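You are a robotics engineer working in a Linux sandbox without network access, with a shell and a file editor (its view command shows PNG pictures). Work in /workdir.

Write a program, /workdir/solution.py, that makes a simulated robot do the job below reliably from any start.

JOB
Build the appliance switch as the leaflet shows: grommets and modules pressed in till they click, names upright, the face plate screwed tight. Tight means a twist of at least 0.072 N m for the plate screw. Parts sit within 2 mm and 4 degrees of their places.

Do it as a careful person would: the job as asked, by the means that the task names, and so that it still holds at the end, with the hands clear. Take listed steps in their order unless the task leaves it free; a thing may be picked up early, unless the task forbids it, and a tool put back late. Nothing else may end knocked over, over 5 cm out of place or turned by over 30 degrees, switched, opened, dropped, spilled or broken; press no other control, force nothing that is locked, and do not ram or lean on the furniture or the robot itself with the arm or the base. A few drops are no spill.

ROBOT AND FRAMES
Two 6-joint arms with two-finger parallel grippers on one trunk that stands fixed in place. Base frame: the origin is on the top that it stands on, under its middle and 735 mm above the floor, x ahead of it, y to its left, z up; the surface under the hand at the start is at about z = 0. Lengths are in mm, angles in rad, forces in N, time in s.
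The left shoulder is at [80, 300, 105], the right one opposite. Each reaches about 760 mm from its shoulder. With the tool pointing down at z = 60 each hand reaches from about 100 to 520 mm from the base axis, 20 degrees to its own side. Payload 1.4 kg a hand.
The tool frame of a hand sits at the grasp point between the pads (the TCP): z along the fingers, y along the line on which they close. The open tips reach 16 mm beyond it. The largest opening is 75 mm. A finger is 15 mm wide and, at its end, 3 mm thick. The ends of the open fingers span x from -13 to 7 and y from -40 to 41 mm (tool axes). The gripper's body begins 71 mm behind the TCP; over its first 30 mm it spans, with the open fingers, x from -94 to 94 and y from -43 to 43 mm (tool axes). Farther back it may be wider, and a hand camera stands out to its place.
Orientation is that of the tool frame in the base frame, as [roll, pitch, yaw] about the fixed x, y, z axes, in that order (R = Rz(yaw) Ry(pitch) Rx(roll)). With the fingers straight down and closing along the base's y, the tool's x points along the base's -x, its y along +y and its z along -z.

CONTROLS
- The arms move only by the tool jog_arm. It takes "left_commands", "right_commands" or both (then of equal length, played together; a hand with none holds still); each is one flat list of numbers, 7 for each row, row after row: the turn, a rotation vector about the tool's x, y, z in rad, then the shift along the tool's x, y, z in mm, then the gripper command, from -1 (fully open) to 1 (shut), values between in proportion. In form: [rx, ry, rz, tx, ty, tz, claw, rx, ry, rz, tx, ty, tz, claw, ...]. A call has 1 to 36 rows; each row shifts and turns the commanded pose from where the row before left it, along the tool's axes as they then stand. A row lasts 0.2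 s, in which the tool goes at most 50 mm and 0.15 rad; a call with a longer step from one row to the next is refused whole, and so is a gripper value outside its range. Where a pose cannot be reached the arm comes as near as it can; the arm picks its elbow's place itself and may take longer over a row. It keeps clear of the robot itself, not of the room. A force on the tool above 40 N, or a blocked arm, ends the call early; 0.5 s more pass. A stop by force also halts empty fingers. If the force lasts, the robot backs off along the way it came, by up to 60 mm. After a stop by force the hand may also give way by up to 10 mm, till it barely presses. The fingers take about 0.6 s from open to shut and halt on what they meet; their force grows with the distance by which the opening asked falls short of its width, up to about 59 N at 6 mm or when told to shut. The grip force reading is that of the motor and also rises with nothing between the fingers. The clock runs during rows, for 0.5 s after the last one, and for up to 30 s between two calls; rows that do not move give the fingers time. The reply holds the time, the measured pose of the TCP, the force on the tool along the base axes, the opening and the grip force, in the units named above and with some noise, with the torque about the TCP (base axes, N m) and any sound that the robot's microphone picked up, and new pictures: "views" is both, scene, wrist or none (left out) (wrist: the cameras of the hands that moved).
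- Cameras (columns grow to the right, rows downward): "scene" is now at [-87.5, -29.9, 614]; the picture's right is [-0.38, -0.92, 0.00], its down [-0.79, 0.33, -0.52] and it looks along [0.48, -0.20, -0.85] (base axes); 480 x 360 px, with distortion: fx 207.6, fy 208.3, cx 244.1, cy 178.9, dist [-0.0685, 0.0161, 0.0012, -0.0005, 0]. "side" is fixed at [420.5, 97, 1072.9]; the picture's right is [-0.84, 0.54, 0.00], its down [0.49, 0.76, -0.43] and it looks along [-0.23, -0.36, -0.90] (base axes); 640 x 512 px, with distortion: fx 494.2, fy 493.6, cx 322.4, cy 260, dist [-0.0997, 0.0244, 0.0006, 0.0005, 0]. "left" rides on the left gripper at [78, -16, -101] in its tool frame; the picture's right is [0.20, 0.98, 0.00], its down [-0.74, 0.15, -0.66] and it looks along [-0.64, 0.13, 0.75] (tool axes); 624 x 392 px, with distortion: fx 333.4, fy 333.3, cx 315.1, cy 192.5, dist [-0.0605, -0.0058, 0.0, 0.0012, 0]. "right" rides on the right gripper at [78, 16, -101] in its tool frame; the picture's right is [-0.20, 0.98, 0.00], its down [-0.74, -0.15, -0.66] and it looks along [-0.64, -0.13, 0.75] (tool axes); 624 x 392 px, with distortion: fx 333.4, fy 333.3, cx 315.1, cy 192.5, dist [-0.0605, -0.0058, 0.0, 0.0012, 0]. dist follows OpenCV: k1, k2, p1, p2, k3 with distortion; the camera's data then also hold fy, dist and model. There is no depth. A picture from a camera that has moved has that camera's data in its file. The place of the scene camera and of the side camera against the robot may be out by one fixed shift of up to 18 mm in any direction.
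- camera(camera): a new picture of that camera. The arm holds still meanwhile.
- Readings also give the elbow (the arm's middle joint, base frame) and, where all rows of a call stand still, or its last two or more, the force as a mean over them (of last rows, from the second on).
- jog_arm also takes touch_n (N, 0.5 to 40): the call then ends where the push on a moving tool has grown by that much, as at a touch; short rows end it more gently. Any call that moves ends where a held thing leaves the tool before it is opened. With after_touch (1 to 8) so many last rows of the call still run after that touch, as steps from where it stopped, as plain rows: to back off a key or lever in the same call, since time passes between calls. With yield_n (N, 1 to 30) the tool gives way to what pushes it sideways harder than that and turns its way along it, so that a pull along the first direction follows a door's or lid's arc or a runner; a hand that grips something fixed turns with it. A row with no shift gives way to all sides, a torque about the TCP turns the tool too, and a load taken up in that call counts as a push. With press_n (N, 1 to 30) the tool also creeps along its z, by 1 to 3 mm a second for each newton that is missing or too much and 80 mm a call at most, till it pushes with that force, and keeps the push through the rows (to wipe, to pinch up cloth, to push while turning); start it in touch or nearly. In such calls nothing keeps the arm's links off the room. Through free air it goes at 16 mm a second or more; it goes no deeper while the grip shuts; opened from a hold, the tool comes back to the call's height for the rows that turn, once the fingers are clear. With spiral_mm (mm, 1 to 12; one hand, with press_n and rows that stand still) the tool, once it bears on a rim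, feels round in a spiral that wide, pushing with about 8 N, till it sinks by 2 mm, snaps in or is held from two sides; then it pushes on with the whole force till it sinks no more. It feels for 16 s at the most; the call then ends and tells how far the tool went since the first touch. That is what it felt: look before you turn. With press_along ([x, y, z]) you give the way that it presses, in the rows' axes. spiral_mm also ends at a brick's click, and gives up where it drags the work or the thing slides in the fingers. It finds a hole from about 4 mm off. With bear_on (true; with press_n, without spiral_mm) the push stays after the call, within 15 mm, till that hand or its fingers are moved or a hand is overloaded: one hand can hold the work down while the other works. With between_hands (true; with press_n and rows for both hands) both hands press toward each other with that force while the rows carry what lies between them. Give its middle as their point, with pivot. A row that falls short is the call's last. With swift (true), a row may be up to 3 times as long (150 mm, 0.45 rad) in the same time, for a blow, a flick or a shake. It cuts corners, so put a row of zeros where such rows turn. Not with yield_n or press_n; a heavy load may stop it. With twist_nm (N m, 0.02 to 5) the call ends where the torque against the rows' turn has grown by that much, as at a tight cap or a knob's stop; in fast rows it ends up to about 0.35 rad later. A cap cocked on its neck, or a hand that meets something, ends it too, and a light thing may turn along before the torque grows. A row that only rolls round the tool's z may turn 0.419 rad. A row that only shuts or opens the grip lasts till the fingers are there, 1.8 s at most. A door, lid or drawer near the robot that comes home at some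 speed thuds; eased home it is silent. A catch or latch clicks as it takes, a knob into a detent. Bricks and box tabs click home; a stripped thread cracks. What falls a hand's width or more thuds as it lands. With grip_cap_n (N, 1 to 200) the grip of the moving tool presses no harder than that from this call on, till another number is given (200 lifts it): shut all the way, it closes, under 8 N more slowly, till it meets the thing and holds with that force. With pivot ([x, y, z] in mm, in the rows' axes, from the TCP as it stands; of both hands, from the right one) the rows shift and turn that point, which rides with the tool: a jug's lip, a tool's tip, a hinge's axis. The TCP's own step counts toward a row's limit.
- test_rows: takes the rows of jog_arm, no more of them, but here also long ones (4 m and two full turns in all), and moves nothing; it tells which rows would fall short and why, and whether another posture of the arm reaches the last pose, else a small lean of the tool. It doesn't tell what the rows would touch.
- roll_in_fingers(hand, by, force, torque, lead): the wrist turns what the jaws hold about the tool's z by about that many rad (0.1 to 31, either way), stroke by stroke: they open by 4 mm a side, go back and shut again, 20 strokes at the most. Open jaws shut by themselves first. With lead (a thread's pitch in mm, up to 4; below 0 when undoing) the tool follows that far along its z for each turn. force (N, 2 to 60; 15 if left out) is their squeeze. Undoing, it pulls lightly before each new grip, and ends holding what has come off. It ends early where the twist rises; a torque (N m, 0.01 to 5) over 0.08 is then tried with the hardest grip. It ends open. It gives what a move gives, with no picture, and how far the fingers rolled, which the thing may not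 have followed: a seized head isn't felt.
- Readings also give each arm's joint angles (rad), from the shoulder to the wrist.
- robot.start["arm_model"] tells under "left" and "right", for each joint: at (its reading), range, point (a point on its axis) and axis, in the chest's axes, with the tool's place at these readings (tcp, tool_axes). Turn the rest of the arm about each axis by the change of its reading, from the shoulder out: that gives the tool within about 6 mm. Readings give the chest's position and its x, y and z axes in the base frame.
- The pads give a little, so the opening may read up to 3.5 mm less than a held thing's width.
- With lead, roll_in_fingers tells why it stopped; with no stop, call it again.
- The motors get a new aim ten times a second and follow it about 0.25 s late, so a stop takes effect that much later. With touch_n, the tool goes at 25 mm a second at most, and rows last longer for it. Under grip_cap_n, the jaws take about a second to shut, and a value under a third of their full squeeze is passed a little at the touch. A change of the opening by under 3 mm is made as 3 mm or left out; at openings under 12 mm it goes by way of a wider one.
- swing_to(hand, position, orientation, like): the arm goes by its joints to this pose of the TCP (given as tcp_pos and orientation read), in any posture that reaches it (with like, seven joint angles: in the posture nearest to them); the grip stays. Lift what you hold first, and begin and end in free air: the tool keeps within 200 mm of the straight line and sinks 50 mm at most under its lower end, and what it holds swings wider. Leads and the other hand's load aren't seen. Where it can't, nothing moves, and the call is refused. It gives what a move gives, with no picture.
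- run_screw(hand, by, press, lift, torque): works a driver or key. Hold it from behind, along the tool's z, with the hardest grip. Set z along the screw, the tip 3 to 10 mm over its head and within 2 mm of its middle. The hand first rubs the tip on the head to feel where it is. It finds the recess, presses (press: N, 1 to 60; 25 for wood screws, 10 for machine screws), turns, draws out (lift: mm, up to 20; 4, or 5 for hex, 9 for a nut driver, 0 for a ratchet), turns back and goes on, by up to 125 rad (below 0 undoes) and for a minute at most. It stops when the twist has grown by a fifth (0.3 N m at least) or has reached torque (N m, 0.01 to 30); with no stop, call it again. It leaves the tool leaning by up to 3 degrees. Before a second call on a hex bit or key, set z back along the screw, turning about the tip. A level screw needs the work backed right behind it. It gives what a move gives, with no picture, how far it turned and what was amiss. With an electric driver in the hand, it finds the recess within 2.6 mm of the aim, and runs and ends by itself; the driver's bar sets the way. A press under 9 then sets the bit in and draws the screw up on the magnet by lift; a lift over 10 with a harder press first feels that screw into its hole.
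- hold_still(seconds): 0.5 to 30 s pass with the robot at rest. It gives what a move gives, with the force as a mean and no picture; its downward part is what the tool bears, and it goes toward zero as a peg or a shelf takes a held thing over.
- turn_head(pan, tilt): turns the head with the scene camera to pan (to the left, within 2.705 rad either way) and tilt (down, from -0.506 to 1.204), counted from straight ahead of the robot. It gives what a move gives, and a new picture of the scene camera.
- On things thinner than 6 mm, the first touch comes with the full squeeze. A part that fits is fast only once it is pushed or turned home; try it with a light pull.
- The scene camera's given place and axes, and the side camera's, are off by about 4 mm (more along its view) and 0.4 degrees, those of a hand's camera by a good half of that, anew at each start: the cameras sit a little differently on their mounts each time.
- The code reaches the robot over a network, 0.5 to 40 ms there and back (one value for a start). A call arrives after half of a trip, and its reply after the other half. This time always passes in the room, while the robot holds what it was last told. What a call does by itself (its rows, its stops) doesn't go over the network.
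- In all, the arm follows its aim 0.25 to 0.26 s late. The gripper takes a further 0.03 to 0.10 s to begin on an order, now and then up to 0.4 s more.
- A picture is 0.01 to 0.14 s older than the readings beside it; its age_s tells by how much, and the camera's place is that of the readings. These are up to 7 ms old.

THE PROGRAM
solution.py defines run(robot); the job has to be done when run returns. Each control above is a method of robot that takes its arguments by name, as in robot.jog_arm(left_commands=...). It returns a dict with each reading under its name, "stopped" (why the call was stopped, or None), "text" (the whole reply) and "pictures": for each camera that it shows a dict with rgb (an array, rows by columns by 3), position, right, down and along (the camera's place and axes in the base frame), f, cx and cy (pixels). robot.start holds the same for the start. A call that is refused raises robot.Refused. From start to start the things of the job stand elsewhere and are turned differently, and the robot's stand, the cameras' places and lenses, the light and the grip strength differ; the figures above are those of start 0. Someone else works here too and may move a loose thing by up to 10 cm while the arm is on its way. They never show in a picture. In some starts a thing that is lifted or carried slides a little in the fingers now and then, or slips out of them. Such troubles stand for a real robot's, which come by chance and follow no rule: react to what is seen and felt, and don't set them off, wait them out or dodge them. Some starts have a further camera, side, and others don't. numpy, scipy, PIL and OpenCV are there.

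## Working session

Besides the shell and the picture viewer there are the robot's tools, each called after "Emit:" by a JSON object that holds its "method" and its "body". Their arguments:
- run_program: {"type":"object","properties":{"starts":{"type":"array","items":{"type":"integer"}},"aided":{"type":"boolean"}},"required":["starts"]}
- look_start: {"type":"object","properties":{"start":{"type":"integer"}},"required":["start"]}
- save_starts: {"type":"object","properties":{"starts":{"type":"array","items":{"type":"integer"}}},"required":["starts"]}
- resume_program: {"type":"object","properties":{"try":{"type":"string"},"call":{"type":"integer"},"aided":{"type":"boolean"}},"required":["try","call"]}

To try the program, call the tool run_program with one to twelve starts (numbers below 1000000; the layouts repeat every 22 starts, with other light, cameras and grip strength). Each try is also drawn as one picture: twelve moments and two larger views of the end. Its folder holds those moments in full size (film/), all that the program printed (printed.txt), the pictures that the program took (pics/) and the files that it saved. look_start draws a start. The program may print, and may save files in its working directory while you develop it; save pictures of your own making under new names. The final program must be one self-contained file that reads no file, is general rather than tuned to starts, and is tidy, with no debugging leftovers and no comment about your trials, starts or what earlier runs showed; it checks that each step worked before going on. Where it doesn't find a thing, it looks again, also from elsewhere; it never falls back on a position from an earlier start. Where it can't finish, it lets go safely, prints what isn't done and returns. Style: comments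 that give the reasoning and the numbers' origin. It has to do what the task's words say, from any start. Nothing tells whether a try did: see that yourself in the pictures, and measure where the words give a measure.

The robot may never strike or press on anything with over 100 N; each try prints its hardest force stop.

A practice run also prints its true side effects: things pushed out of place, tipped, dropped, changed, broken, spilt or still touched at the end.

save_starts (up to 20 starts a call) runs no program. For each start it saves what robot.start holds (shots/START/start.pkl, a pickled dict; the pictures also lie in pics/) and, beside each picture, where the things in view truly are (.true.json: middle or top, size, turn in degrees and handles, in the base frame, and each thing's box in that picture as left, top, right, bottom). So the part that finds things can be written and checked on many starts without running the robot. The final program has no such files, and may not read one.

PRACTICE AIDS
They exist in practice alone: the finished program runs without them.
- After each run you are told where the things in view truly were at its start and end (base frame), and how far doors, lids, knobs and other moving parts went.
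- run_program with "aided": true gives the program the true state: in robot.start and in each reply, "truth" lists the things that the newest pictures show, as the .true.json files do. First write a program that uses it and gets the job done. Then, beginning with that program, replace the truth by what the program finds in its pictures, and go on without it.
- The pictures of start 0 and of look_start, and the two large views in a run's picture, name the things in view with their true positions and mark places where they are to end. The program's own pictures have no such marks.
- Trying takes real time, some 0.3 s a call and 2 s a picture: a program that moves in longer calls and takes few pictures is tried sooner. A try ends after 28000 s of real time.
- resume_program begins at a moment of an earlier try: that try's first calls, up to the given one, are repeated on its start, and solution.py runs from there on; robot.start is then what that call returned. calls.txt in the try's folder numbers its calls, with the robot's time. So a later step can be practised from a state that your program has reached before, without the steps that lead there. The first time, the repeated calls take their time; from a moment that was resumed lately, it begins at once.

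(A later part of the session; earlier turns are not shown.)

```bash
cd /workdir && cat src/f_table.py
```

```text
# ---------------------------------------------------------------------------------------------
# What lies where
# ---------------------------------------------------------------------------------------------

ROUND = 12          # the turns of a round thing: it is gripped from one of so many sides
SURE = 0.74         # true fits have over 0.78 of their points on edges, false ones up to 0.72
LEAFLET = 155       # how far behind the box's middle the leaflet stands, at the least
OTHER_JOB = 400     # how far to its left the things of another job begin


class Kind:
    """A kind of loose thing.

    turns tells in how many ways about z it looks alike, lies at which heights it may lie. A part
    is gripped across its x, where it is width wide, with the fingertips tips over its underside.
    It counts as in its hole once it shows inside below the rim: about half as deep as it goes freely.
    """

    def __init__(self, name, shape, size, turns, lies=(0.0,), width=None, tips=None, inside=2.2, clicks=False):
        self.name, self.shape, self.size, self.turns, self.lies = name, shape, np.array(size), turns, lies
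        self.width, self.tips, self.inside, self.clicks = width, tips, inside, clicks
        # Places and turns are searched in steps that move the outline by about a cell.
        radius = np.hypot(*self.size[:2]) / 2
        self.cell = 1.5 if radius < 20 else 2.0 if radius < 50 else 3.0
        self.yaws = np.arange(0, 2 * np.pi / turns, 2.2 * self.cell / radius) if turns < ROUND else [0.0]

    def fit(self, view, T, height=1.5, front=None):
        """Fits the shape, taking it to lie about as it does at T, within so much in height."""
        tilt = 0.01 if tilt_of(T) < 0.04 and self not in TIPPED else 0.04
        return Fit(view, self.shape, T, [4, 4, height, tilt, tilt, 0.15 if self.turns < ROUND else 0.01],
                   (6, 4, 3, 2), front)


class Tipped(Kind):
    """A module that has fallen over; a quarter turn back about x brings it nearer to standing.
    foot and angles (about x, y and z, one on top of the other) give the module's own frame."""

    def __init__(self, foot, angles, size, width, tips):
        self.module = pose(foot, Rotation.from_euler("XYZ", angles).as_matrix())
        super().__init__("fallen module", Shape((CASE, self.module)), size, 1, width=width, tips=tips)
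        self.cell = 1.5

    def white_on_black(self, view, T):
        """How much lighter it is on its bezel than on its body, side for side: about 0.65."""
        T = T @ self.module
        around = np.array([point for side, share in itertools.product((-1, 1), (-0.6, -0.2, 0.2, 0.6))
                           for point in ((side, share, 1), (share, side, 1))])
        eye, rings = apply(inverse(T), view.camera[:3, 3]), (around * [19.2, 12.3, 23], around * [17.2, 11, 7])
        shown = ~CASE.hides(rings[0], eye) & ~CASE.hides(rings[1], eye)
        white, black = (view.sample(view.project(apply(T, ring))).min(1) for ring in rings)
        return np.median(((white - black) / (np.maximum(white, black) + 0.02))[shown]) if shown.any() else 0.0


GROMMETS = Kind("grommet", GROMMET, (26, 26, 16), ROUND, width=26, tips=9.0, clicks=True)
YOKES = Kind("yoke", YOKE, (48, 131, THICK), 2, (RAILS, 0.0), width=48, tips=-3.5)
MODULES = Kind("module", MODULE, (38.1, 24.6, 33.5), 1, width=38.1, tips=22.0, clicks=True)
PLATES = Kind("face plate", PLATE, (146, 146, THICK), 2, (RAILS, 0.0), width=24.4, tips=3.5, inside=1.3)
SCREWS = Kind("screw", SCREW, (9, 9, 20), ROUND, width=9, tips=13.5, inside=1.5)
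BLOCKS = Kind("screw block", BLOCK, (30, 70, 20), 2)
STANDS = Kind("driver's stand", STAND, (70, 105, 70), 2)
SMALL, FLAT, WOODEN = (GROMMETS, MODULES), (YOKES, PLATES), (BLOCKS, STANDS)
# On its side, on its end and on its face. It lies askew, as the body is slimmer than the bezel and
# the rocker slopes.
TIPPED = (Tipped((0, 22.8, 11.0), (1.5, 0, 0), (38.1, 48, 25), 38.1, 6),
          Tipped((0, 22.8, 17.1), (1.46, 0, np.pi / 2), (24.6, 48, 39), 24.6, 14),
          Tipped((-1.4, 0, 31.0), (np.pi, 0.14, 0), (44, 24.6, 36), 36.5, 19))

# The rockers' colours as shares of the bezel's white, in the leaflet's order.
COLOURS = {"oven": (0.74, 0.24, 0.22), "hob": (0.91, 0.5, 0.23), "hood": (0.58, 0.58, 0.59),
           "tap": (0.93, 0.78, 0.22), "fridge": (0.26, 0.37, 0.64), "freezer": (0.2, 0.2, 0.2),
           "dishes": (0.31, 0.54, 0.34), "wine": (0.42, 0.31, 0.54)}
FOREIGN = 0.25      # a colour that is more unlike them all is no rocker's

# Where the hand goes to look (x, y, z, yaw and lean in the box's frame). The first places show the
# driver's stand, the next all that is laid out to the right twice, clear of the fingers, and the
# next the rack to the left.
STAND_VIEWS = ((-73, -192, 140, 0.45), (-138, -249, 140, -0.9, 0.2), (-99, -125, 140, 0.15, 0.2))
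RIGHT_VIEWS = ((0, -160, 110, -1.5), (-20, -200, 140, -1.5), (-60, -240, 110, -0.3), (-80, -260, 110, -1.2),
               (-100, -260, 140, -1.8), (-220, -200, 110, 0), (-80, -100, 110, -1.8))
LEFT_VIEWS = ((-165, 170, 130, 1.57), (-80, 170, 130, 1.57), (-20, 160, 130, 1.3))
OTHER_VIEWS = ((0, -70, 130, -0.6), (-130, -130, 130, -0.9), (-200, -280, 130, -1.6), (-140, -20, 130, -1.7),
               (-140, 20, 130, 1.7), (0, 70, 130, 0.6), (-120, 250, 130, 1.0), (-220, 200, 130, 1.6))


def rocker_colour(view, T):
    """The rocker's colour as a share of the bezel's white, or None where they don't show.

    Gloss only ever lightens a colour, so the darker of the rocker's two faces is taken. The
    colour bleeds into the narrow bezel, so the whitest places on that are taken.
    """
    high = BEZEL[1]
    faces = [view.colours(apply(T, [(x + dx, y, high + z) for dx in (-1.5, 1.5) for y in (-5, 0, 5)]))
             for x, z in ((-9, 1.5), (1, 3))]
    bezel = view.colours(apply(T, [(x, y, high) for x in (-16.5, 17) for y in range(-9, 10, 3)]))
    if min(map(len, [*faces, bezel])) < 4:
        return None
    white = bezel[np.argsort(bezel.min(1))[-3:]].mean(0)
    return min((np.median(face, 0) for face in faces), key=np.sum) / np.maximum(white, 0.02)


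def upright(view, T):
    """How much whiter a module is where T has its name than at the other end (-1 to 1)."""
    name, rocker = (view.colours(apply(T, [(side * x, y, BEZEL[1] + 0.75) for x in (9.5, 11, 12.5)
                                           for y in range(-7, 8, 2)])) for side in (1, -1))
    if min(len(name), len(rocker)) < 12:
        return 0.0
    name, rocker = np.percentile(name.min(1), 80), np.percentile(rocker.min(1), 80)     # between the letters
    return (name - rocker) / max(name, rocker, 0.05)


def unlike(colour, name):
    """How far a colour is from that of this module, with some gloss or shade on it."""
    true = np.array(COLOURS[name])
    gloss, shade = np.meshgrid(np.arange(-0.15, 0.7, 0.05), np.arange(0.55, 1.16, 0.05))
    seen = (true + gloss[..., None] * (1 - true)) * shade[..., None]
    return (np.linalg.norm(seen - colour, axis=2) + 0.2 * abs(gloss) + 0.2 * abs(shade - 1)).min()


class Thing:
    def __init__(self, kind, T, sure=False):
        self.kind, self.pose = kind, T
        self.distance, self.match, self.sightings, self.colours = np.inf, 0.0, 0, []
        # Toward a module's name, summed over all sightings, since glare can spoil a single one.
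        self.pointing = 3 * T[:3, 0] if sure else np.zeros(3)

    def block(self):
        return self.pose @ pose((0, 0, self.kind.size[2] / 2)), self.kind.size / 2

    def note(self, view, fit):
        """Takes in a sighting; the nearest one gives the pose."""
        distance = np.linalg.norm(view.camera[:3, 3] - fit.pose[:3, 3])
        if distance < self.distance + 30:
            level = tilt_of(self.pose) < 0.04
            self.pose = flat(*fit.pose[:3, 3], yaw_of(fit.pose)) if level else fit.pose
            self.distance = distance
        self.match, self.sightings = max(self.match, fit.match), self.sightings + 1
        if self.kind is MODULES:
            colour = rocker_colour(view, fit.pose)
            self.colours += [] if colour is None else [colour]
            self.pointing = self.pointing + fit.pose[:3, 0] * (upright(view, fit.pose) + 0.02)
            if self.pointing @ self.pose[:3, 0] < 0:
                self.pose = self.pose @ flat(yaw=np.pi)

    def unlike(self, name):
        """Over all sightings; one that is far off, as at a shadow's edge, does not decide."""
        return np.mean([min(unlike(colour, name), 0.3) for colour in self.colours] or [np.inf])


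class Table:
    """The box with what is in it, and the loose things as the hand camera last saw them."""

    def __init__(self, eye):
        self.eye, self.arm, self.things = eye, eye.arm, []
        self.layout = None                          # where the box stood at first
        self.built = BOX                            # in the box's frame
        self.names = list(COLOURS)                  # of the modules that are not in yet

    def all(self, *kinds):
        return [thing for thing in self.things if thing.kind in kinds]

    def forget(self, *things):
        self.things = [thing for thing in self.things if thing not in things]

    def work(self):
        """The box and what is in it, in the base frame."""
        return Shape((self.built, self.eye.box))

    def scan(self, view, kinds):
        """Enters the things of these kinds that show in the near part of a view."""
        ahead = apply(view.camera, (0, -30, 250))
        for kind in kinds:
            radius, count = 250 if kind in WOODEN else 190, 10 if kind in SMALL + TIPPED else 3
            for height in kind.lies:
                for _, T in search(view, kind.shape, flat(*ahead[:2], height), radius, kind.yaws, kind.cell, count):
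                    self.enter(view, kind, T)

    def may_lie(self, kind, T):
        """False in the box, in the leaflet's pictures, at the other job and out of reach."""
        x, y, _ = apply(inverse(self.layout), T[:3, 3])
        return (abs(apply(inverse(self.eye.box), T[:3, 3])[:2]).max() > 95 and y < OTHER_JOB
                and x < LEAFLET + (40 if y < -280 else 0) and self.arm.reach(T) < (600 if kind is STANDS else 540))

    def enter(self, view, kind, T):
        """Enters a thing if it does lie at about T."""
        fit = kind.fit(view, T)
        if kind is MODULES and fit.match > 0.5:
            # The outline is the same either way round, all but the rocker's.
            fit = max(fit, kind.fit(view, fit.pose @ flat(yaw=np.pi)),
                      key=lambda fit: fit.match + upright(view, fit.pose))
        elif kind in TIPPED:
            # This outline is also much the same either way round, but not its shades.
            flipped = [kind.fit(view, guess) for _, guess in search(view, kind.shape, T, 15, [np.pi], kind.cell)]
            fit = max([fit, *flipped], key=lambda fit: fit.match + kind.white_on_black(view, fit.pose))
            if kind.white_on_black(view, fit.pose) < 0.45:
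                return
        # Plain blocks have few edges, which floor boards and furniture can mimic.
        least = SURE + 0.08 * (kind in WOODEN) + 0.03 * (kind in TIPPED)
        if fit.match < least or fit.shown < 0.6 or not self.may_lie(kind, fit.pose):
            return
        new = Thing(kind, T)
        new.note(view, fit)
        if kind is MODULES and min(map(new.unlike, COLOURS)) > FOREIGN:
            return
        for thing in self.things:
            distance = apart(thing.pose, fit.pose)
            if thing.kind is kind and distance < 12:
                return thing.note(view, fit)
            if distance < (kind.size[:2].min() + thing.kind.size[:2].min()) / 2 - 4:
                # Two things cannot be in one place: the better fit stays, or else what is likelier.
                if thing.match > fit.match + 0.03 or (kind in TIPPED and thing.kind is MODULES):
                    return
                self.forget(thing)
        self.things.append(new)

    def confirm(self, thing, view, radius):
        """Takes a thing's pose afresh from a close view. If it is gone, it is forgotten."""
        kind = thing.kind
        guesses = [thing.pose] + [T for _, T in search(view, kind.shape, thing.pose, radius, [0.0], kind.cell)]
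        # Far from the box the calibrated height may be out by a centimetre.
        fit = max((kind.fit(view, T, 4, self.work()) for T in guesses), key=lambda fit: fit.match)
        if fit.match < SURE - 0.06 or fit.shown < 0.25:
            self.forget(thing)
            self.scan(view, [kind])
            raise Failed(f"the {kind.name} is not where it was seen")
        thing.distance = np.inf
        thing.note(view, fit)
        if thing.pose[:3, 0] @ fit.pose[:3, 0] < 0:
            raise Failed("from close by, the module lies the other way round")

    def look_from(self, place):
        """Looks from a place, or from nearer the arm's axis if the driver is or may be in the way."""
        arm, T = self.arm, self.layout @ hand_at(*place)
        if not self.all(STANDS) or clearance(arm.outline(T, 0), self.obstacles()) < 15:
            T = arm.drawn_in(T, arm.ring)
        arm.ask(0)                                  # shut fingers hide least
        arm.travel(T)
        return self.eye.look()

    def scan_from(self, place, kinds):
        self.scan(self.look_from(place), kinds)
        if self.all(STANDS):
            # The wrist's motor reaches 145 mm beyond the TCP, the driver 30 mm from its middle.
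            self.arm.ring = min(340, *(self.arm.reach(stand.pose) - 175 for stand in self.all(STANDS)))

    def survey(self):
        self.layout = self.eye.box
        for place in STAND_VIEWS:
            if not self.all(STANDS):
                self.scan_from(place, WOODEN)
        for place in RIGHT_VIEWS:
            self.scan_from(place, SMALL + WOODEN)
        for place in LEFT_VIEWS:
            self.scan_from(place, FLAT)

    def tipped(self):
        """The modules that have fallen over. From a single place, a standing one may look so too."""
        return [thing for thing in self.all(*TIPPED) if thing.sightings > 1]

    def choose(self, kind, name):
        """The thing to take, or None. Names are given out to all modules at once, by colour."""
        things = self.all(kind)
        if kind is MODULES and len(things) < len(self.names) and self.tipped():
            things = self.tipped()                  # one has to stand before its colour can be told
        elif kind is MODULES and things:
            costs = np.array([[thing.unlike(other) for thing in things] for other in self.names])
            for row, column in zip(*optimize.linear_sum_assignment(np.minimum(costs, FOREIGN))):
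                if self.names[row] == name and costs[row, column] < FOREIGN:
                    return things[column]
            return None
        best = max((thing.match for thing in things), default=0)
        return min((thing for thing in things if thing.match > best - 0.12), default=None,
                   key=lambda thing: apart(thing.pose, self.eye.box))

    def find(self, kind, name=None, first=()):
        """Gives a thing, looking for it from one place after another if it is not known."""
        usual = (*first, *(LEFT_VIEWS if kind in FLAT else RIGHT_VIEWS))
        others = [place for place in OTHER_VIEWS + RIGHT_VIEWS + LEFT_VIEWS if place not in usual]
        for place in (*usual, *others):
            # Grey is told from glossy black, or yellow from orange, only once both have been seen.
            doubtful = name and len(self.all(kind) + self.tipped()) < len(self.names) and place in usual
            if self.choose(kind, name) and not doubtful:
                break
            self.scan_from(place, (kind, *TIPPED) if name else (kind,))
        thing = self.choose(kind, name)
        if thing is None:
            raise Failed(f"no {kind.name} is to be found")
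        return thing

    def places_round(self, T):
        """Where the hand goes to see a spot from three sides."""
        spot = apply(inverse(self.layout), T[:3, 3])[:2]
        bearing = np.arctan2(*(T[:2, 3] - self.arm.axis)[::-1]) - yaw_of(self.layout)
        return [(*(spot - 30 * heading(yaw)), 160, yaw) for yaw in bearing + np.array([0, -0.8, 0.8])]

    def find_fallen(self, kind, last, home):
        """Gives a flat part that has left the fingers on its way from home to last, or None.
        The hand stops late and the part slides off the box, so it may lie some way back."""
        back = moved(last, *gap(home, last)[:2] * 70 / max(apart(home, last), 70))
        for T in (last, back):
            for place in self.places_round(T):
                fit = fit_leaning(self.look_from(place), kind.shape, T, self.work())
                if fit and fit.match > 0.8:
                    return Thing(kind, fit.pose)

    def obstacles(self, but=None):
        """Blocks that the hand has to keep off, besides the box."""
        blocks = [thing.block() for thing in self.things if thing is not but]
        blocks += [(stand.pose @ pose((0, 0, 150)), np.array([23, 23, 80])) for stand in self.all(STANDS)]
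        # The leaflet stands behind box and screw block, and leans back by 25 degrees or more.
        foot = max([LEAFLET - 8] + [apply(inverse(self.layout), block.pose[:3, 3])[0] + 25
                                    for block in self.all(BLOCKS)])
        leaflet = self.layout @ pose((foot, 0, 0), turn([0, np.radians(25), 0])) @ pose((50, -20, 170))
        return blocks + [(leaflet, np.array([50, 240, 170])), (pose((0, 0, -50)), np.array([2e3, 2e3, 50]))]


def fit_leaning(view, shape, near, work):
    """Fits a flat part that may lean on anything, by trying all heights and tilts up to 50 degrees."""
    guesses = []
    for *tilt, height in itertools.product(*[np.arange(-5, 6) * 0.16] * 2, range(4, 85, 10)):
        around = pose((*near[:2, 3], height), turn([*tilt, 0])) @ flat(yaw=yaw_of(near))
        if tilt_of(around) < 0.87 and apply(around, shape.points)[:, 2].min() > -10:
            guesses += search(view, shape, around, 80, np.arange(-0.6, 0.61, 0.08), 4)
    # The box's edges mimic a frame's, but mostly of one that would lie inside it.
    guesses = [T for _, T in sorted(guesses, key=lambda guess: -guess[0])
               if work.hides(apply(T, shape.points), view.camera[:3, 3]).mean() < 0.3]
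    fits = [Fit(view, shape, T, [6, 6, 8, 0.1, 0.1, 0.1], (10, 8, 6, 4, 3, 2), work) for T in guesses[:80]]
    return max((fit for fit in fits if fit.shown > 0.4), key=lambda fit: fit.match, default=None)


def clearance(points, blocks):
    """The least distance of the points from the blocks; below 0 where they are inside."""
    least = np.inf
    for B, half in blocks:
        beyond = abs(apply(inverse(B), points)) - half
        least = min(least, (np.linalg.norm(np.maximum(beyond, 0), axis=1) + np.minimum(beyond.max(1), 0)).min())
    return least
```

```bash
cd /workdir && sed -n 1,345p src/g_build.py
```

```text
# ---------------------------------------------------------------------------------------------
# The job
# ---------------------------------------------------------------------------------------------

SCREW_SLOTS = (20, -20)     # y of the screws in their block
SCREW_FOOT = 11             # the height of their feet there
SCREW_PROUD = 4.85          # how far a head stands over the plate before it is turned
PITCH = 0.8                 # of an M5 thread
TWIST = 0.08                # N m: the 0.072 asked for, and a margin
STROKE_OPENING = 16         # any wider, and the 3 mm tips may catch on the plate's edges, 12 mm from a screw


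class Step:
    """A part and its seat in the box's frame; entry is the height at which it starts to go in.

    Parts are held with the camera looking along their -y, so for a part that is alike either way
    round the seat's yaw says from which side the hand comes.
    """

    def __init__(self, title, kind, seat, entry, name=None):
        self.title, self.kind, self.seat, self.entry, self.name = title, kind, seat, entry, name
        # How deep below the entry it may catch: a screw has to find the plate's hole and the post's.
        self.rims = (0, THICK) if kind is SCREWS else (0,)
        self.home = None            # where the part can be set down: mostly where it was taken from
        self.last = None            # where it left the fingers
        self.astray = None          # the part, if it has been seen to lie amiss since
        self.misses = 0             # how often it has stood on a rim
        self.shift = np.zeros(2)    # by how much its aim is changed for that
        self.error = np.zeros(3)    # by how much pictures misplace it in this grip
        self.presses = 0
        self.turned = 0.0           # rad by which a screw has been turned in

    def stood(self, off, ray):
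        """For a part that stands on a rim and shows so far off the hole's middle. A picture leaves
        a part's distance open, so what is amiss in height is amiss along the line of sight.
        Besides, the next tries go round in a widening spiral."""
        count = self.misses % 12
        spiral = 0.45 * np.sqrt(count) * heading(2.4 * count)               # the golden angle leaves no gaps
        if self.kind is PLATES:
            self.shift, self.error = spiral, np.clip(self.error[2] + off[2], 0, 1.8) * ray
        elif self.kind is SCREWS:   # where its foot has come down tells most; half of that is made good
            self.shift = np.clip(self.shift + spiral + 0.5 * (off[2] * ray - off)[:2], -3, 3)
        else:                       # a chamfer may have let it in a little, so this is less sure
            self.shift = spiral + 0.7 * np.clip(off[2], -2, 2) * ray[:2]

    def caught(self, off):
        """For a tilted plate. The window's edge at its high end lies on a module, so the plate
        belongs farther that way, by about its play."""
        self.shift = np.clip(self.shift + 0.7 * np.array([-off[4], off[3]]) / np.linalg.norm(off[3:5]), -2, 2)


def leaflet_steps():
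    """The leaflet's steps, up to the screws standing in their holes."""
    # The fingers slope outward on the side away from the camera: that side faces the box's middle.
    steps = [Step(f"{side} grommet", GROMMETS, flat(*hole, FLOOR - FLANGE[0], yaw), FLOOR)
             for side, hole, yaw in zip(("left", "right"), HOLES, (0, np.pi))]
    steps += [Step(f"{side} yoke", YOKES, flat(x, 0, LEDGE, np.pi), RIM - 1)
              for side, x in zip(("top", "bottom"), ROWS)]
    # A row is filled toward the camera, so that no neighbour hides the next window.
    top = LEDGE + THICK
    for x, names in zip(ROWS, np.reshape(list(COLOURS), (2, 4)).tolist()):
        steps += [Step(f"{name} module", MODULES, flat(x, y, top - BEZEL[0]), top, name)
                  for y, name in zip(WINDOWS[::-1], names[::-1])]
    # A seated plate measures a third of a millimetre off the box's middle.
    steps += [Step("face plate", PLATES, flat(-0.35, -0.25, RIM, np.pi), top - BEZEL[0] + BEZEL[1])]
    return steps + [Step(f"{side} screw", SCREWS, flat(0, y, RIM - 3, np.pi / 2 - 0.2), RIM + THICK)
                    for side, y in zip(("left", "right"), POSTS)]


class Builder:
    def __init__(self, robot):
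        self.arm = Arm(robot, "right")
        self.eye = Eye(self.arm)
        self.table = Table(self.eye)
        self.steps = leaflet_steps()
        self.step = None            # the one in hand
        self.held = None            # its part's pose in the tool's frame
        self.doubts = 0             # failures and inspections since it was gripped
        self.slots = list(SCREW_SLOTS)

    def prepare(self):
        self.arm.anchor()
        self.eye.calibrate()
        self.table.survey()

    def persist(self, step, advance, tries=12):
        """Calls advance until it says that the step is done, and gets clear after each failure."""
        self.step, failures = step, 0
        for _ in range(5 * tries):
            try:
                if advance():
                    return
            except (Failed, self.arm.robot.Refused) as trouble:
                print(f"{step.title}: {trouble}")
                failures += 1
                self.get_clear()
                if failures == tries:
                    break
                self.doubts += 1
        raise Failed(f"{step.title}: given up")

    def fit_part(self, step):
        def advance():
            """Does what is next, going by what the fingers hold and the camera sees."""
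            if self.holds() and step.kind in TIPPED:
                self.turn_over()
            elif self.holds() and self.doubts >= 5 and step.kind is not SCREWS:
                self.put_back()                     # the next grip may be a better one
            elif self.holds():
                if self.doubts % 2:                 # after a failure, unless that was of an inspection
                    self.inspect()
                self.insert()
            elif step.last is not None and self.sits():
                return True
            elif step.kind is SCREWS:
                self.pick_screw()
            else:
                self.pick()

        self.arm.heard = ""
        self.persist(step, advance)
        if step.kind is not SCREWS:
            self.table.built = Shape((self.table.built, np.eye(4)), (step.kind.shape, step.seat))
        if step.name:
            self.table.names.remove(step.name)

    def grips(self):
        """Whether the opening suits the part. The pads give, so it reads up to 3.5 mm too narrow."""
        return self.arm.claw == 1 and -3.6 < self.arm.opening - self.step.kind.width < 1.5

    def holds(self):
        return self.held is not None and self.grips()

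    def part(self):
        return self.arm.tool @ self.held

    def rise(self, height=105):
        arm = self.arm
        if arm.tool[2, 3] < height - 5:
            arm.move(arm.leaned(moved(arm.tool, z=12)), pace=10, learn=False)
            arm.move(arm.leaned(at_height(arm.tool, max(height, arm.tool[2, 3]))), learn=False)
        arm.anchor()

    def get_clear(self):
        """After a failure. A part may also slip out on the way up, so that is tried again."""
        arm = self.arm
        for attempt in range(4):
            if self.held is not None and not self.grips():
                self.step.last, self.held = self.part(), None
            try:
                if attempt > 1:                     # by the shoulder alone, which is always in range
                    arm.sink(-30)
                return self.rise()
            except (Failed, arm.robot.Refused) as trouble:
                print(f"On the way up: {trouble}")
        raise Failed("the hand does not come clear")

    def let_go(self, room):
        self.step.last, self.held = self.part(), None
        self.arm.grip(self.step.kind.width + 2 * room)
        self.rise(110)

    def put_back(self):
        """Sets the held part down, to be taken anew or to leave the hand free."""
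        arm, step = self.arm, self.step
        down = arm.leaned(step.home @ inverse(self.held))
        arm.travel(moved(down, z=25))
        arm.move(moved(down, z=3), pace=10)
        arm.sink(arm.tool[2, 3] - down[2, 3] + 1.5)
        self.let_go(5)
        step.last = None

    def turn_over(self):
        """Sets a fallen module down on a free spot, turned so far that it drops onto its next side,
        which takes 1 rad. If this grip does not allow that, the spot has room for one that does."""
        arm, step, options = self.arm, self.step, []
        *things, top = self.table.work().blocks + self.table.obstacles()
        for bearing, reach, yaw, angle in itertools.product(
                np.arange(-1.5, -0.4, 0.15), (200, 235, 270, 305), np.arange(8) * np.pi / 4, (1.35, 1.15, 0)):
            T = flat(*(arm.axis + reach * heading(bearing)), 0, bearing + yaw) @ pose(rotation=turn([-angle, 0, 0]))
            T = moved(T, z=-apply(T @ step.kind.module, np.vstack([CASE.points, MODULE.points]))[:, 2].min())
            tool = T @ inverse(self.held)
            if arm.joints_for(tool, margin=0.06) is not None:
                room = clearance(apply(T, step.kind.shape.points), things)
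                least = min(clearance(arm.outline(tool, 48), things + [top]), room - 10, 7)
                # Tips swing farther outward than inward, so the next grip does best with y outward.
                options.append((least + 2 * angle + 0.01 * room - 0.1 * np.sin(yaw), T))
        for _, spot in sorted(options, key=lambda option: -option[0]):
            if arm.keeps_off_itself(spot @ inverse(self.held)):
                step.home = spot
                self.put_back()
                step.last = spot
                return
        raise Failed("there is no spot to set the module down on")

    # ----- taking parts -----

    def grasps(self, thing):
        """All ways to take a thing, the plainest first: (cost, its pose, the tool's in that, opening).

        The thing's frame is turned so that the camera looks along its y.
        """
        arm, kind = self.arm, thing.kind
        bearing = np.arctan2(*(thing.pose[:2, 3] - arm.axis)[::-1])
        # Only on the rack can the fingertips reach below a part.
        tips = kind.tips if abs(thing.pose[2, 3] - RAILS) < 9 else max(kind.tips, 2.5)
        sides = (-1, 1) if kind in (MODULES, *TIPPED) else (-1,)
        leans = (-0.6, -0.5) * (kind in TIPPED) + (-0.4, -0.25, -0.1, 0, 0.1, 0.2, 0.3, 0.4, 0.5, 0.6)
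        # A lean across the pads tips the part as they shut, which a screw in its hole won't do.
        cants = (0,) if kind is SCREWS else (0, -0.08, 0.08, -0.16, 0.16)
        # Close to the arm's foot the hand stays to one side, and one finger draws the part over.
        asides = (0, -7, 7, -13, 13) if kind in SMALL and arm.reach(thing.pose) < 170 else (0,)
        options = []
        for k, side, lean, cant, aside, room in itertools.product(
                range(kind.turns), sides, leans, cants, asides, (7, 4.5)):
            T = thing.pose @ flat(yaw=2 * np.pi * k / kind.turns)
            # A leaning tip's corner, 6.5 mm from its middle, has to stay off the plate as a screw
            # goes in. But the pads must cover the head, which begins 2.5 mm higher.
            higher = min(0.3 + 6.5 * np.sin(abs(lean)), 2.5) if kind is SCREWS else 0
            hold = hand_at(aside, 0, tips + higher, side * np.pi / 2, lean) @ pose(rotation=turn([cant, 0, 0]))
            cost = (abs(wrap(yaw_of(T) + side * np.pi / 2 - bearing)) + 0.4 * (7 - room)
                    + 15 * abs(cant) + 0.2 * abs(aside))
            if kind in TIPPED:                      # what is to be turned over is best taken leaning the other way
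                cost += 4 * (0.6 - side * lean)
            else:
                cost += 4 * abs(lean - 0.2 * (kind is SCREWS)) + 3 * (side > 0)
            options.append((cost, T, hold @ pose((0, 0, -TIPS)), min(75, kind.width + 2 * (room + abs(aside)))))
        return sorted(options, key=lambda option: option[0])

    def plan_grasp(self, thing):
        """The plainest grasp that is in reach and clear of everything else: (hold, opening)."""
        arm, blocks = self.arm, self.table.work().blocks + self.table.obstacles(but=thing)
        best, plan = -np.inf, None
        for cost, T, hold, opening in self.grasps(thing):
            if -cost < best:
                break
            if arm.joints_for(T @ hold, margin=0.035) is None:
                continue
            try:
                way = arm.way_out(T @ hold, 105)
                way += [pose((a[:3, 3] + b[:3, 3]) / 2, b[:3, :3]) for a, b in zip(way, way[1:])]
                # A move ends up to 3 mm off, so each millimetre less than that weighs heavily.
                merit = min(clearance(np.vstack([arm.outline(tool, opening) for tool in way]), blocks) - 3.5, 0) - cost
                if merit > best and arm.keeps_off_itself(T @ hold):
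                    best, plan = merit, (T, hold, opening)
            except Failed:
                continue
        if plan is None:
            raise Failed(f"the {thing.kind.name} is out of reach")
        thing.pose = plan[0]
        self.arm.ask(plan[2])
        return plan[1]

    def shut_on(self, T):
        """Grips the part at T, and works out how it lies then: flat pads square it and centre it."""
        arm, kind, before = self.arm, self.step.kind, self.arm.opening
        arm.grip(0)
        if not self.grips():
            opening = arm.opening
            arm.grip(before)
            raise Failed(f"the fingers shut to {opening} mm, which is no {kind.name}")
        held = inverse(arm.tool) @ T
        pinch = apply(held, (0, 0, kind.tips + 4)) * [1, 0, 1]
        held[:3, :3] = turn(np.cross(held[:3, 0], [0, np.sign(held[1, 0]), 0])) @ held[:3, :3]
        self.held = pose(pinch, held[:3, :3]) @ pose((0, 0, -kind.tips - 4))
        self.doubts, self.step.error = 0, np.zeros(3)
        if self.step.home is None:
            self.step.home = self.part()

    def seek(self):
        """The thing to take for this step: its part, or a module that first has to be stood up."""
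        table, step = self.table, self.step
        lost = step.last is not None and not step.astray
        if lost and step.kind in FLAT:
            step.astray = table.find_fallen(step.kind, step.last, step.home)
        elif lost and step.name:
            # A module bounces and may knock others about, so all of them are looked for afresh.
            table.forget(*table.all(MODULES, *TIPPED))
            thing = table.find(MODULES, step.name, table.places_round(step.last))
            step.last = step.home = None
            return thing
        return step.astray or table.find(MODULES if step.name else step.kind, step.name)

    def pick(self):
        """Comes down in stages and looks again at each, since the part may be moved meanwhile."""
        arm, table, step, thing = self.arm, self.table, self.step, self.seek()
        kind = step.kind = thing.kind
        hold = self.plan_grasp(thing)
        arm.travel(moved(thing.pose @ hold, z=45))
        view = self.eye.look()
        table.confirm(thing, view, 30 if kind in FLAT else 15)
        if kind in SMALL:
            table.scan(view, SMALL)
        hold = self.plan_grasp(thing)
        over = arm.leaned(moved(thing.pose @ hold, z=kind.size[2] - kind.tips + 8))
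        if np.linalg.norm(gap(over, arm.tool)[3:]) > 0.5:
            arm.travel(over)
        else:
            arm.move(over)
        table.confirm(thing, self.eye.look(), 6)
        if kind is MODULES and not step.astray and table.choose(kind, step.name) is not thing:
            raise Failed("from close by, the module has another colour")
        grasp = arm.leaned(thing.pose @ hold)
        arm.move(arm.leaned(at_height(grasp, (grasp[2, 3] + over[2, 3]) / 2)), moved(grasp, z=1), pace=15)
        # A grip that is too deep would stand on the yoke before the module has clicked.
        for _ in range(3):
            arm.level((thing.pose @ hold)[2, 3])
            table.confirm(thing, self.eye.look(), 3)
            if abs(gap(thing.pose @ hold, arm.tool)[2]) < 1.2:
                break
        self.shut_on(thing.pose)
        table.forget(thing)
        step.last = step.astray = None
        if not self.nearly_home():
            tilt = tilt_of(thing.pose)
            arm.move(arm.leaned(moved(arm.tool, z=30 + 70 * tilt)), pace=20, learn=False)
            if tilt > 0.04:                         # its low edge would catch on the way
                arm.move(arm.leaned(flat(*self.part()[:3, 3], yaw_of(self.part())) @ inverse(self.held)), pace=20)
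            arm.anchor()
            self.find_held(self.eye.look())

    def pick_screw(self):
        """Takes the next screw by its head. The block's edges show where it stands."""
        arm, table = self.arm, self.table
        block = table.find(BLOCKS)
        block.pose = flat(*block.pose[:3, 3], wrap(yaw_of(block.pose) - yaw_of(table.layout), np.pi)
                          + yaw_of(table.layout))
        screw = Thing(SCREWS, block.pose @ pose((0, self.slots[0], SCREW_FOOT)))
        hold = self.plan_grasp(screw)
        slot = inverse(block.pose) @ screw.pose
        arm.travel(moved(screw.pose @ hold, z=40))
        table.confirm(block, self.eye.look(), 15)
        arm.move(arm.leaned(moved(block.pose @ slot @ hold, z=12)))
        # The finger that comes first tips the screw, and the pads keep it so: the hand is centred.
        for round_ in range(3):
            table.confirm(block, self.eye.look(), 6)
            before = arm.aim
            arm.settle(block.pose @ slot @ hold, (0, 0, TIPS), 0.5, 9, round_ == 0)
            if arm.aim is before:
                break
        arm.level((block.pose @ slot @ hold)[2, 3], 0.6)
        table.confirm(block, self.eye.look(), 3)
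        self.slots.reverse()                        # they take turns, as a screw may also stay behind
```

```bash
cd /workdir && sed -n 345,700p src/g_build.py
```

```text
        self.slots.reverse()                        # they take turns, as a screw may also stay behind
        self.shut_on(block.pose @ slot)
        # Should it have to be set down, the table where the modules lay is safer than the block.
        self.step.last, self.step.home = None, flat(*(arm.axis + 240 * heading(-1.2)), 0, np.pi / 2 - 1.2)
        arm.move(arm.leaned(moved(arm.tool, z=12)), pace=6, learn=False)
        arm.move(arm.leaned(moved(arm.tool, z=28)), pace=15, learn=False)
        arm.anchor()
        self.inspect()

    def fit_held(self, view, slide, spread):
        """Fits the part in the fingers. Gives the match and the part's pose in the tool's frame."""
        kind = self.step.kind
        if not self.holds():
            raise Failed(f"the {kind.name} has left the fingers")
        pinch = pose((0, 0, kind.tips + 4))         # it can only swing about the pads
        fit = Fit(view, Shape((kind.shape, inverse(pinch))), self.part() @ pinch @ from_step(np.array(slide, float)),
                  spread, front=self.table.work())
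        return fit.match, inverse(self.arm.tool) @ fit.pose @ inverse(pinch)

    def find_held(self, view):
        """Finds the part in the fingers, where it may have slid or swung. This takes a plain
        background: over the box there are too many edges to mistake for its own."""
        crooked, spread = (0,), [0.5, 1, 1.5, 0.03, 0.015, 0.015]
        if self.step.kind is SCREWS:
            # The pads leave a part no play across them, but a screw's head is too low to be squared.
            crooked, spread = (0, -0.1, 0.1), [0.3, 0.6, 0.6, 0.1, 0.1, 0.01]
            view.show_brass()
        match, held = 0, None
        for slides in ([(0, 0, 0, 0, b, 0) for b in crooked],
                       itertools.product([0], (0, -3, 3), (0, -3, -6), (0, -0.15, 0.15, -0.3, 0.3), crooked, [0])):
            best = max((self.fit_held(view, slide, spread) for slide in slides), key=lambda fit: fit[0])
            if best[0] > match + 0.08:
                match, held = best
            if match > 0.78:
                break
        if match < 0.66:
            raise Failed(f"the {self.step.kind.name} does not show in the fingers as it was taken")
        self.held = held

    def inspect(self):
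        """Looks at the held part afresh, over the place that it came from, each time a little
        differently. A screw does not show against wood: it goes where the modules lay."""
        arm, change = self.arm, self.doubts % 3
        if self.step.kind is SCREWS:
            bearing = 0.15 * change - 1.2
            arm.travel(hand_at(*(arm.axis + 240 * heading(bearing)), 105, bearing))
        else:
            arm.travel(moved(self.step.home @ inverse(self.held), z=45 + 5 * change))
        self.find_held(self.eye.look())
        self.doubts += self.doubts % 2

    # ----- putting them in -----

    def see_box(self, view, part):
        """The box's pose as this view has it. Close up that beats the calibration by a millimetre."""
        eye, built, front = self.eye, self.table.built, Shape((self.step.kind.shape, part))

        def fits(guesses, spread, reaches):
            return [Fit(view, built, T, [spread] * 3 + [spread / 250] * 3, reaches, front) for T in guesses]

        found = fits([eye.box], 1.5, (6, 4, 3, 2))
        if found[0].match < 0.78:
            # Neighbouring edges may have been mixed up, or the box pushed, by the hand or by someone.
            found += fits([moved(eye.box, x, y) for x in (-2, 0, 2) for y in (-2, 0, 2)], 1.5, (4, 3, 2, 2))
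            found += fits([eye.box] + box_places(view, built, eye.box), 3, (10, 8, 6, 4, 3, 2))
        # Another place has to fit clearly better, and a far one much better: the rows repeat themselves.
        fit = max(found, key=lambda fit: fit.match + 0.05 * (fit is found[0]) - 0.1 * (apart(fit.pose, eye.box) > 10))
        if fit.match < 0.55 or apart(fit.pose, eye.box) > 10:
            self.rise(120)
            if self.holds() and self.step.kind is PLATES:   # it would hide the box
                self.put_back()
            eye.find_box_again(built)
            raise Failed("the box was not where it had been")
        if apart(fit.pose, eye.box) > 3:
            eye.box = flat(*fit.pose[:2, 3], 0, yaw_of(fit.pose))
        return fit.pose

    def see_entry(self, touching=False):
        """Looks at the held part and the box. Gives the pose at which the part starts to go in."""
        view, kind = self.eye.look(), self.step.kind
        # A long part may be swung by what it touches; a small one stays, and hardly shows then.
        # A screw does not show against the brass plate at all.
        if kind in FLAT or (kind in SMALL and not touching):
            match, held = self.fit_held(view, np.zeros(6), [0.15, 0.3, 0.8, 0.03 if touching else 0.01, 0.005, 0.005])
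            if match > 0.72:
                self.held = held
            elif match < 0.45:
                raise Failed(f"the {kind.name} has shifted in the fingers")
        elif not self.holds():
            raise Failed(f"the {kind.name} has left the fingers")
        return moved(self.see_box(view, self.part()) @ at_height(self.step.seat, self.step.entry), *self.step.error)

    def ray(self):
        """The line of sight to the held part, scaled to a height of 1."""
        ray = self.part()[:3, 3] - (self.arm.tool @ self.eye.mount)[:3, 3]
        return ray / ray[2]

    def carry_over(self, T):
        """Brings the held part over a pose in the box's frame, to 14 mm above its entry."""
        over = at_height(self.eye.box @ T, self.step.entry + 14) @ inverse(self.held)
        self.arm.travel(over, 85 + max(self.step.kind.tips, 8) + TIPS)

    def feel_plate(self):
        """So little shows of a held screw that its distance is out by up to 3 mm. Setting its foot
        on the plate, beside the hole, settles that."""
        step = self.step
        self.carry_over(moved(step.seat, y=-0.15 * step.seat[1, 3]))
        step.error = np.zeros(3)
        entry = self.see_entry()
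        self.arm.sink(self.part()[2, 3] - entry[2, 3] + 5, self.held[:3, 3])
        step.error = gap(self.part(), self.see_entry(touching=True))[2] * self.ray()
        self.rise()

    def line_up(self):
        """Settles the held part over its entry, looking again until that changes nothing."""
        arm, step = self.arm, self.step
        self.carry_over(step.seat)
        depth = 0.7 * step.rims[-1]                 # its arc has to pass all rims; the last is the tightest
        for round_ in range(4):
            entry, before = self.see_entry(), arm.aim
            arm.settle(moved(entry, *step.shift, -depth) @ inverse(self.held), self.held[:3, 3],
                       0.35 if step.kind is SCREWS else 0.45, 8 + depth, round_ == 0)
            if arm.aim is before:
                break
        return entry

    def rub(self, entry):
        """Slides the plate to and fro across the rows, ever harder, until it drops over them.
        Modules sit a little askew, which leaves it less play than a picture can tell."""
        arm, rest = self.arm, self.arm.aim
        for k in range(16):
            push = (0.6 + 0.2 * k) * (-1) ** k * self.eye.box[:3, 0] + [0, 0, -1.5]     # N
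            arm.ramp(rest + arm.lag_for(push, self.held[:3, 3]), 4 + k // 2)
            if self.part()[2, 3] < entry[2, 3] - 2:
                break
        arm.ramp(rest, 4)

    def enter(self, entry, depth):
        """Lowers the held part past a rim. The arm gives, so only a picture tells if it did.
        Gives the entry as last seen, or None if the part stands on the rim."""
        arm, step, foot = self.arm, self.step, self.held[:3, 3]
        arm.sink(self.part()[2, 3] - entry[2, 3] + depth + step.kind.inside + 2.5, foot)
        for again in (False, True):
            if again and step.kind is PLATES:
                self.rub(entry)
            elif again:                             # it may only rub on the hole's wall: a light push
                arm.ramp(arm.q + arm.sag + arm.lag_for([0, 0, -7], foot), 4)
            entry = self.see_entry(touching=True)
            off = gap(self.part(), entry)
            tilted = step.kind in FLAT and np.linalg.norm(off[3:5]) > 0.035
            if off[2] + depth < -step.kind.inside and not tilted:
                return entry
        if tilted and step.kind is PLATES:
            step.caught(off)
        else:
            step.stood(off[:3] + [0, 0, depth], self.ray())
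        step.misses += 1
        if step.misses % 4 == 0:
            raise Failed("it keeps standing on the rim")
        self.rise()

    def press(self, seated, forces):
        """Pushes harder and harder, straight down, until there is a click."""
        arm, foot = self.arm, self.held[:3, 3]
        for force in forces:
            q = arm.joints_for(at_height(seated, arm.tool[2, 3]), arm.q)
            if q is None or (self.step.kind.clicks and "snap" in arm.heard):
                break
            arm.ramp(q + arm.sag + arm.lag_for([0, 0, -force], foot), 3)
        arm.ramp(arm.q + arm.sag, 3)

    def nearly_home(self):
        """Whether the held part is in its hole and only wants a harder push."""
        step, part = self.step, self.part()
        return step.kind.clicks and apart(part, self.eye.box @ step.seat) < 5 and part[2, 3] < step.entry - 2.5

    def insert(self):
        arm, step, kind = self.arm, self.step, self.step.kind
        if kind is SCREWS and step.misses % 4 == 0:
            self.feel_plate()
        if self.nearly_home():
            entry = self.see_entry(touching=True)
        else:
            entry = self.line_up()
            for depth in step.rims:
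                entry = self.enter(entry, depth)
                if entry is None:
                    return
        if kind in (PLATES, SCREWS):
            # The modules guide the plate down the last 4 mm, and the post holds a screw upright.
            height = arm.tool[2, 3]
            arm.ramp(arm.q + arm.sag, 2)
            if arm.tool[2, 3] > height + 2:         # easing off lifts the hand by 1 mm at the most
                raise Failed(f"the {kind.name} has jumped out again")
            step.presses += 1
            return self.let_go(1.5 if kind is PLATES else 5.5)
        step.presses += 1
        # From here on the part is not to be pulled: the box would come up with it.
        try:
            seated = moved(entry, z=step.seat[2, 3] - step.entry) @ inverse(self.held)
            arm.move(seated, pace=8, learn=False)
            self.press(seated, range(11, 36, 4) if kind.clicks else [5])
        finally:
            self.let_go(3)

    def sits(self):
        """Whether the part that has left the fingers is home. If it lies amiss, that is noted."""
        step, kind = self.step, self.step.kind
        seat = self.eye.box @ step.seat
        step.astray = None
        # A frame that lies off along its bars still fits most edges, so it must have been let go here.
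        if apart(step.last, seat) > (6 if kind in FLAT else 25):
            return False
        if kind is SCREWS:
            return step.presses > 0                 # it was seen to go in, and is felt when turned
        if kind.clicks and "snap" in self.arm.heard:
            return True
        for yaw in (None, -0.9, 0.9):
            if yaw is not None:
                self.arm.travel(hand_at(*seat[:2, 3], 110, yaw_of(self.eye.box) + yaw))
            view = self.eye.look()
            box = self.see_box(view, seat)
            fits = [Fit(view, kind.shape, moved(box @ step.seat, z=high), [2, 2, 3, 0.04, 0.04, 0.05],
                        front=Shape((self.table.built, box))) for high in (0, 4, 8, 12, 17)]
            fit = max(fits, key=lambda fit: fit.match + 0.05 * (fit is fits[0]))
            if fit.match < (0.83 if kind in FLAT else SURE - 0.06):     # the box's edges mimic a frame's
                continue
            off = gap(fit.pose, box @ step.seat)
            # 2 mm and 4 degrees are allowed; a picture is good to half of that, and less in height.
            if np.linalg.norm(off[:2]) < 2.2 and off[2] < 2.8 and abs(off[3:]).max() < (0.06 if kind.clicks else 0.03):
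                if not kind.clicks:
                    return True
                if step.presses >= 3:
                    print(f"{step.title}: in its place after three hard pushes, but no click was heard")
                    return True
            step.astray = Thing(kind, fit.pose, sure=True)
        if step.astray and kind is PLATES and tilt_of(step.astray.pose) > 0.04:
            step.caught(gap(step.astray.pose, seat))
        print(f"{step.title}: it is not home yet")
        return False

    # ----- tightening -----

    def turn_in(self, turns):
        """Turns a screw by its head, stroke by stroke, until it has made so many turns or is tight."""
        arm, step = self.arm, self.step
        arm.ask(STROKE_OPENING)
        seat = self.eye.box @ step.seat
        first, last = yaw_of(self.eye.box) + 1.3, yaw_of(self.eye.box) - 1.3
        arm.travel(hand_at(*seat[:2, 3], 110, (first + last) / 2))
        hole = self.see_box(self.eye.look(), seat) @ at_height(step.seat, step.entry)
        touch = step.entry + TIPS                   # the TCP's height with the tips on the plate

        def over(yaw, height):
            return hand_at(*hole[:2, 3], touch + height, yaw)

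        stops = 0
        for _ in range(32):
            if step.turned > 2 * np.pi * turns:
                return True
            proud = max(SCREW_PROUD - PITCH * step.turned / (2 * np.pi), 0)
            # The pads pop off a head unless they cover 2.6 of its 4 mm. Tips that meet the plate
            # get a jolt, and a loose screw draws them down by a third of a millimetre in a stroke.
            low, high = 0.6 + min(proud, 1), 1.4 + min(proud, 3)
            height = (low + high) / 2
            if apart(arm.tool, hole) > 7:
                raise Failed("the hand has been pushed off the screw")
            arm.anchor()
            # The hand wanders by millimetres as it rolls back, so it does that high over the plate,
            # and then a little forward, or the wrist's friction would count as twist.
            arm.move(at_height(arm.tool, touch + height + 8), over(first + 0.2, height + 8),
                     over(first, height + 6), over(first, height + 4.5))
            if not arm.land(touch + low, touch + high):
                touch += 0.2                        # it may be the plate that keeps the hand up
                continue
            arm.grip(0)
            gripped = arm.tool
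            try:
                if not self.grips():
                    raise Failed(f"the fingers shut to {arm.opening} mm, which is no screw's head")
                # A stop may come from the arm's own friction, so it has to come again, and more
                # often if the thread is not yet used up.
                if stops >= (2 if proud < 0.3 else 5):
                    # A last stroke in which the pads slip leaves all the twist that they can give.
                    arm.move(over(first - 1.2, height), pace=20, learn=False)
                    return True
                arm.move(over(last, height), learn=False, twist_nm=TWIST)
                stops = 0
            except Failed as trouble:
                if "torque" in str(trouble):
                    stops += 1
                elif "left the tool" not in str(trouble):
                    raise
            finally:
                step.turned += max(wrap(yaw_of(gripped) - yaw_of(arm.tool)), 0)
                arm.grip(STROKE_OPENING)
        raise Failed("the twist does not rise")

    def screw_tight(self):
        """Both threads are started first: pads that slip on a tight head may jolt the box enough
        to throw out a screw that only stands in its hole. One that fails does not stop the other."""
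        for turns in (2, np.inf):
            loose = []
            for step in self.steps[-2:]:
                try:
                    self.persist(step, partial(self.turn_in, turns), 6)
                except Failed:
                    loose.append(step.title)
                self.get_clear()
        if loose:
            raise Failed(f"the twist was not reached at the {' and the '.join(loose)}")

    def withdraw(self):
        """Ends with an empty, open hand, over the table and clear of the work."""
        arm = self.arm
        self.get_clear()
        if self.holds():
            self.put_back()
        arm.ask(75)
        arm.travel(hand_at(*(arm.axis + 280 * heading(-1.1)), 140, -1.1), 120)


def run(robot):
    builder = Builder(robot)
    jobs = [("finding the things", builder.prepare)]
    jobs += [(step.title, partial(builder.fit_part, step)) for step in builder.steps]
    jobs += [("tightening", builder.screw_tight)]
    try:
        while jobs:
            jobs[0][1]()
            jobs.pop(0)
        print("The switch is built.")
    except (Failed, robot.Refused) as trouble:
        print(f"Stopped: {trouble}. Not done: {', '.join(title for title, _ in jobs)}.")
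    try:
        builder.withdraw()
    except (Failed, robot.Refused) as trouble:
        print(f"The hand could not be withdrawn: {trouble}")
```

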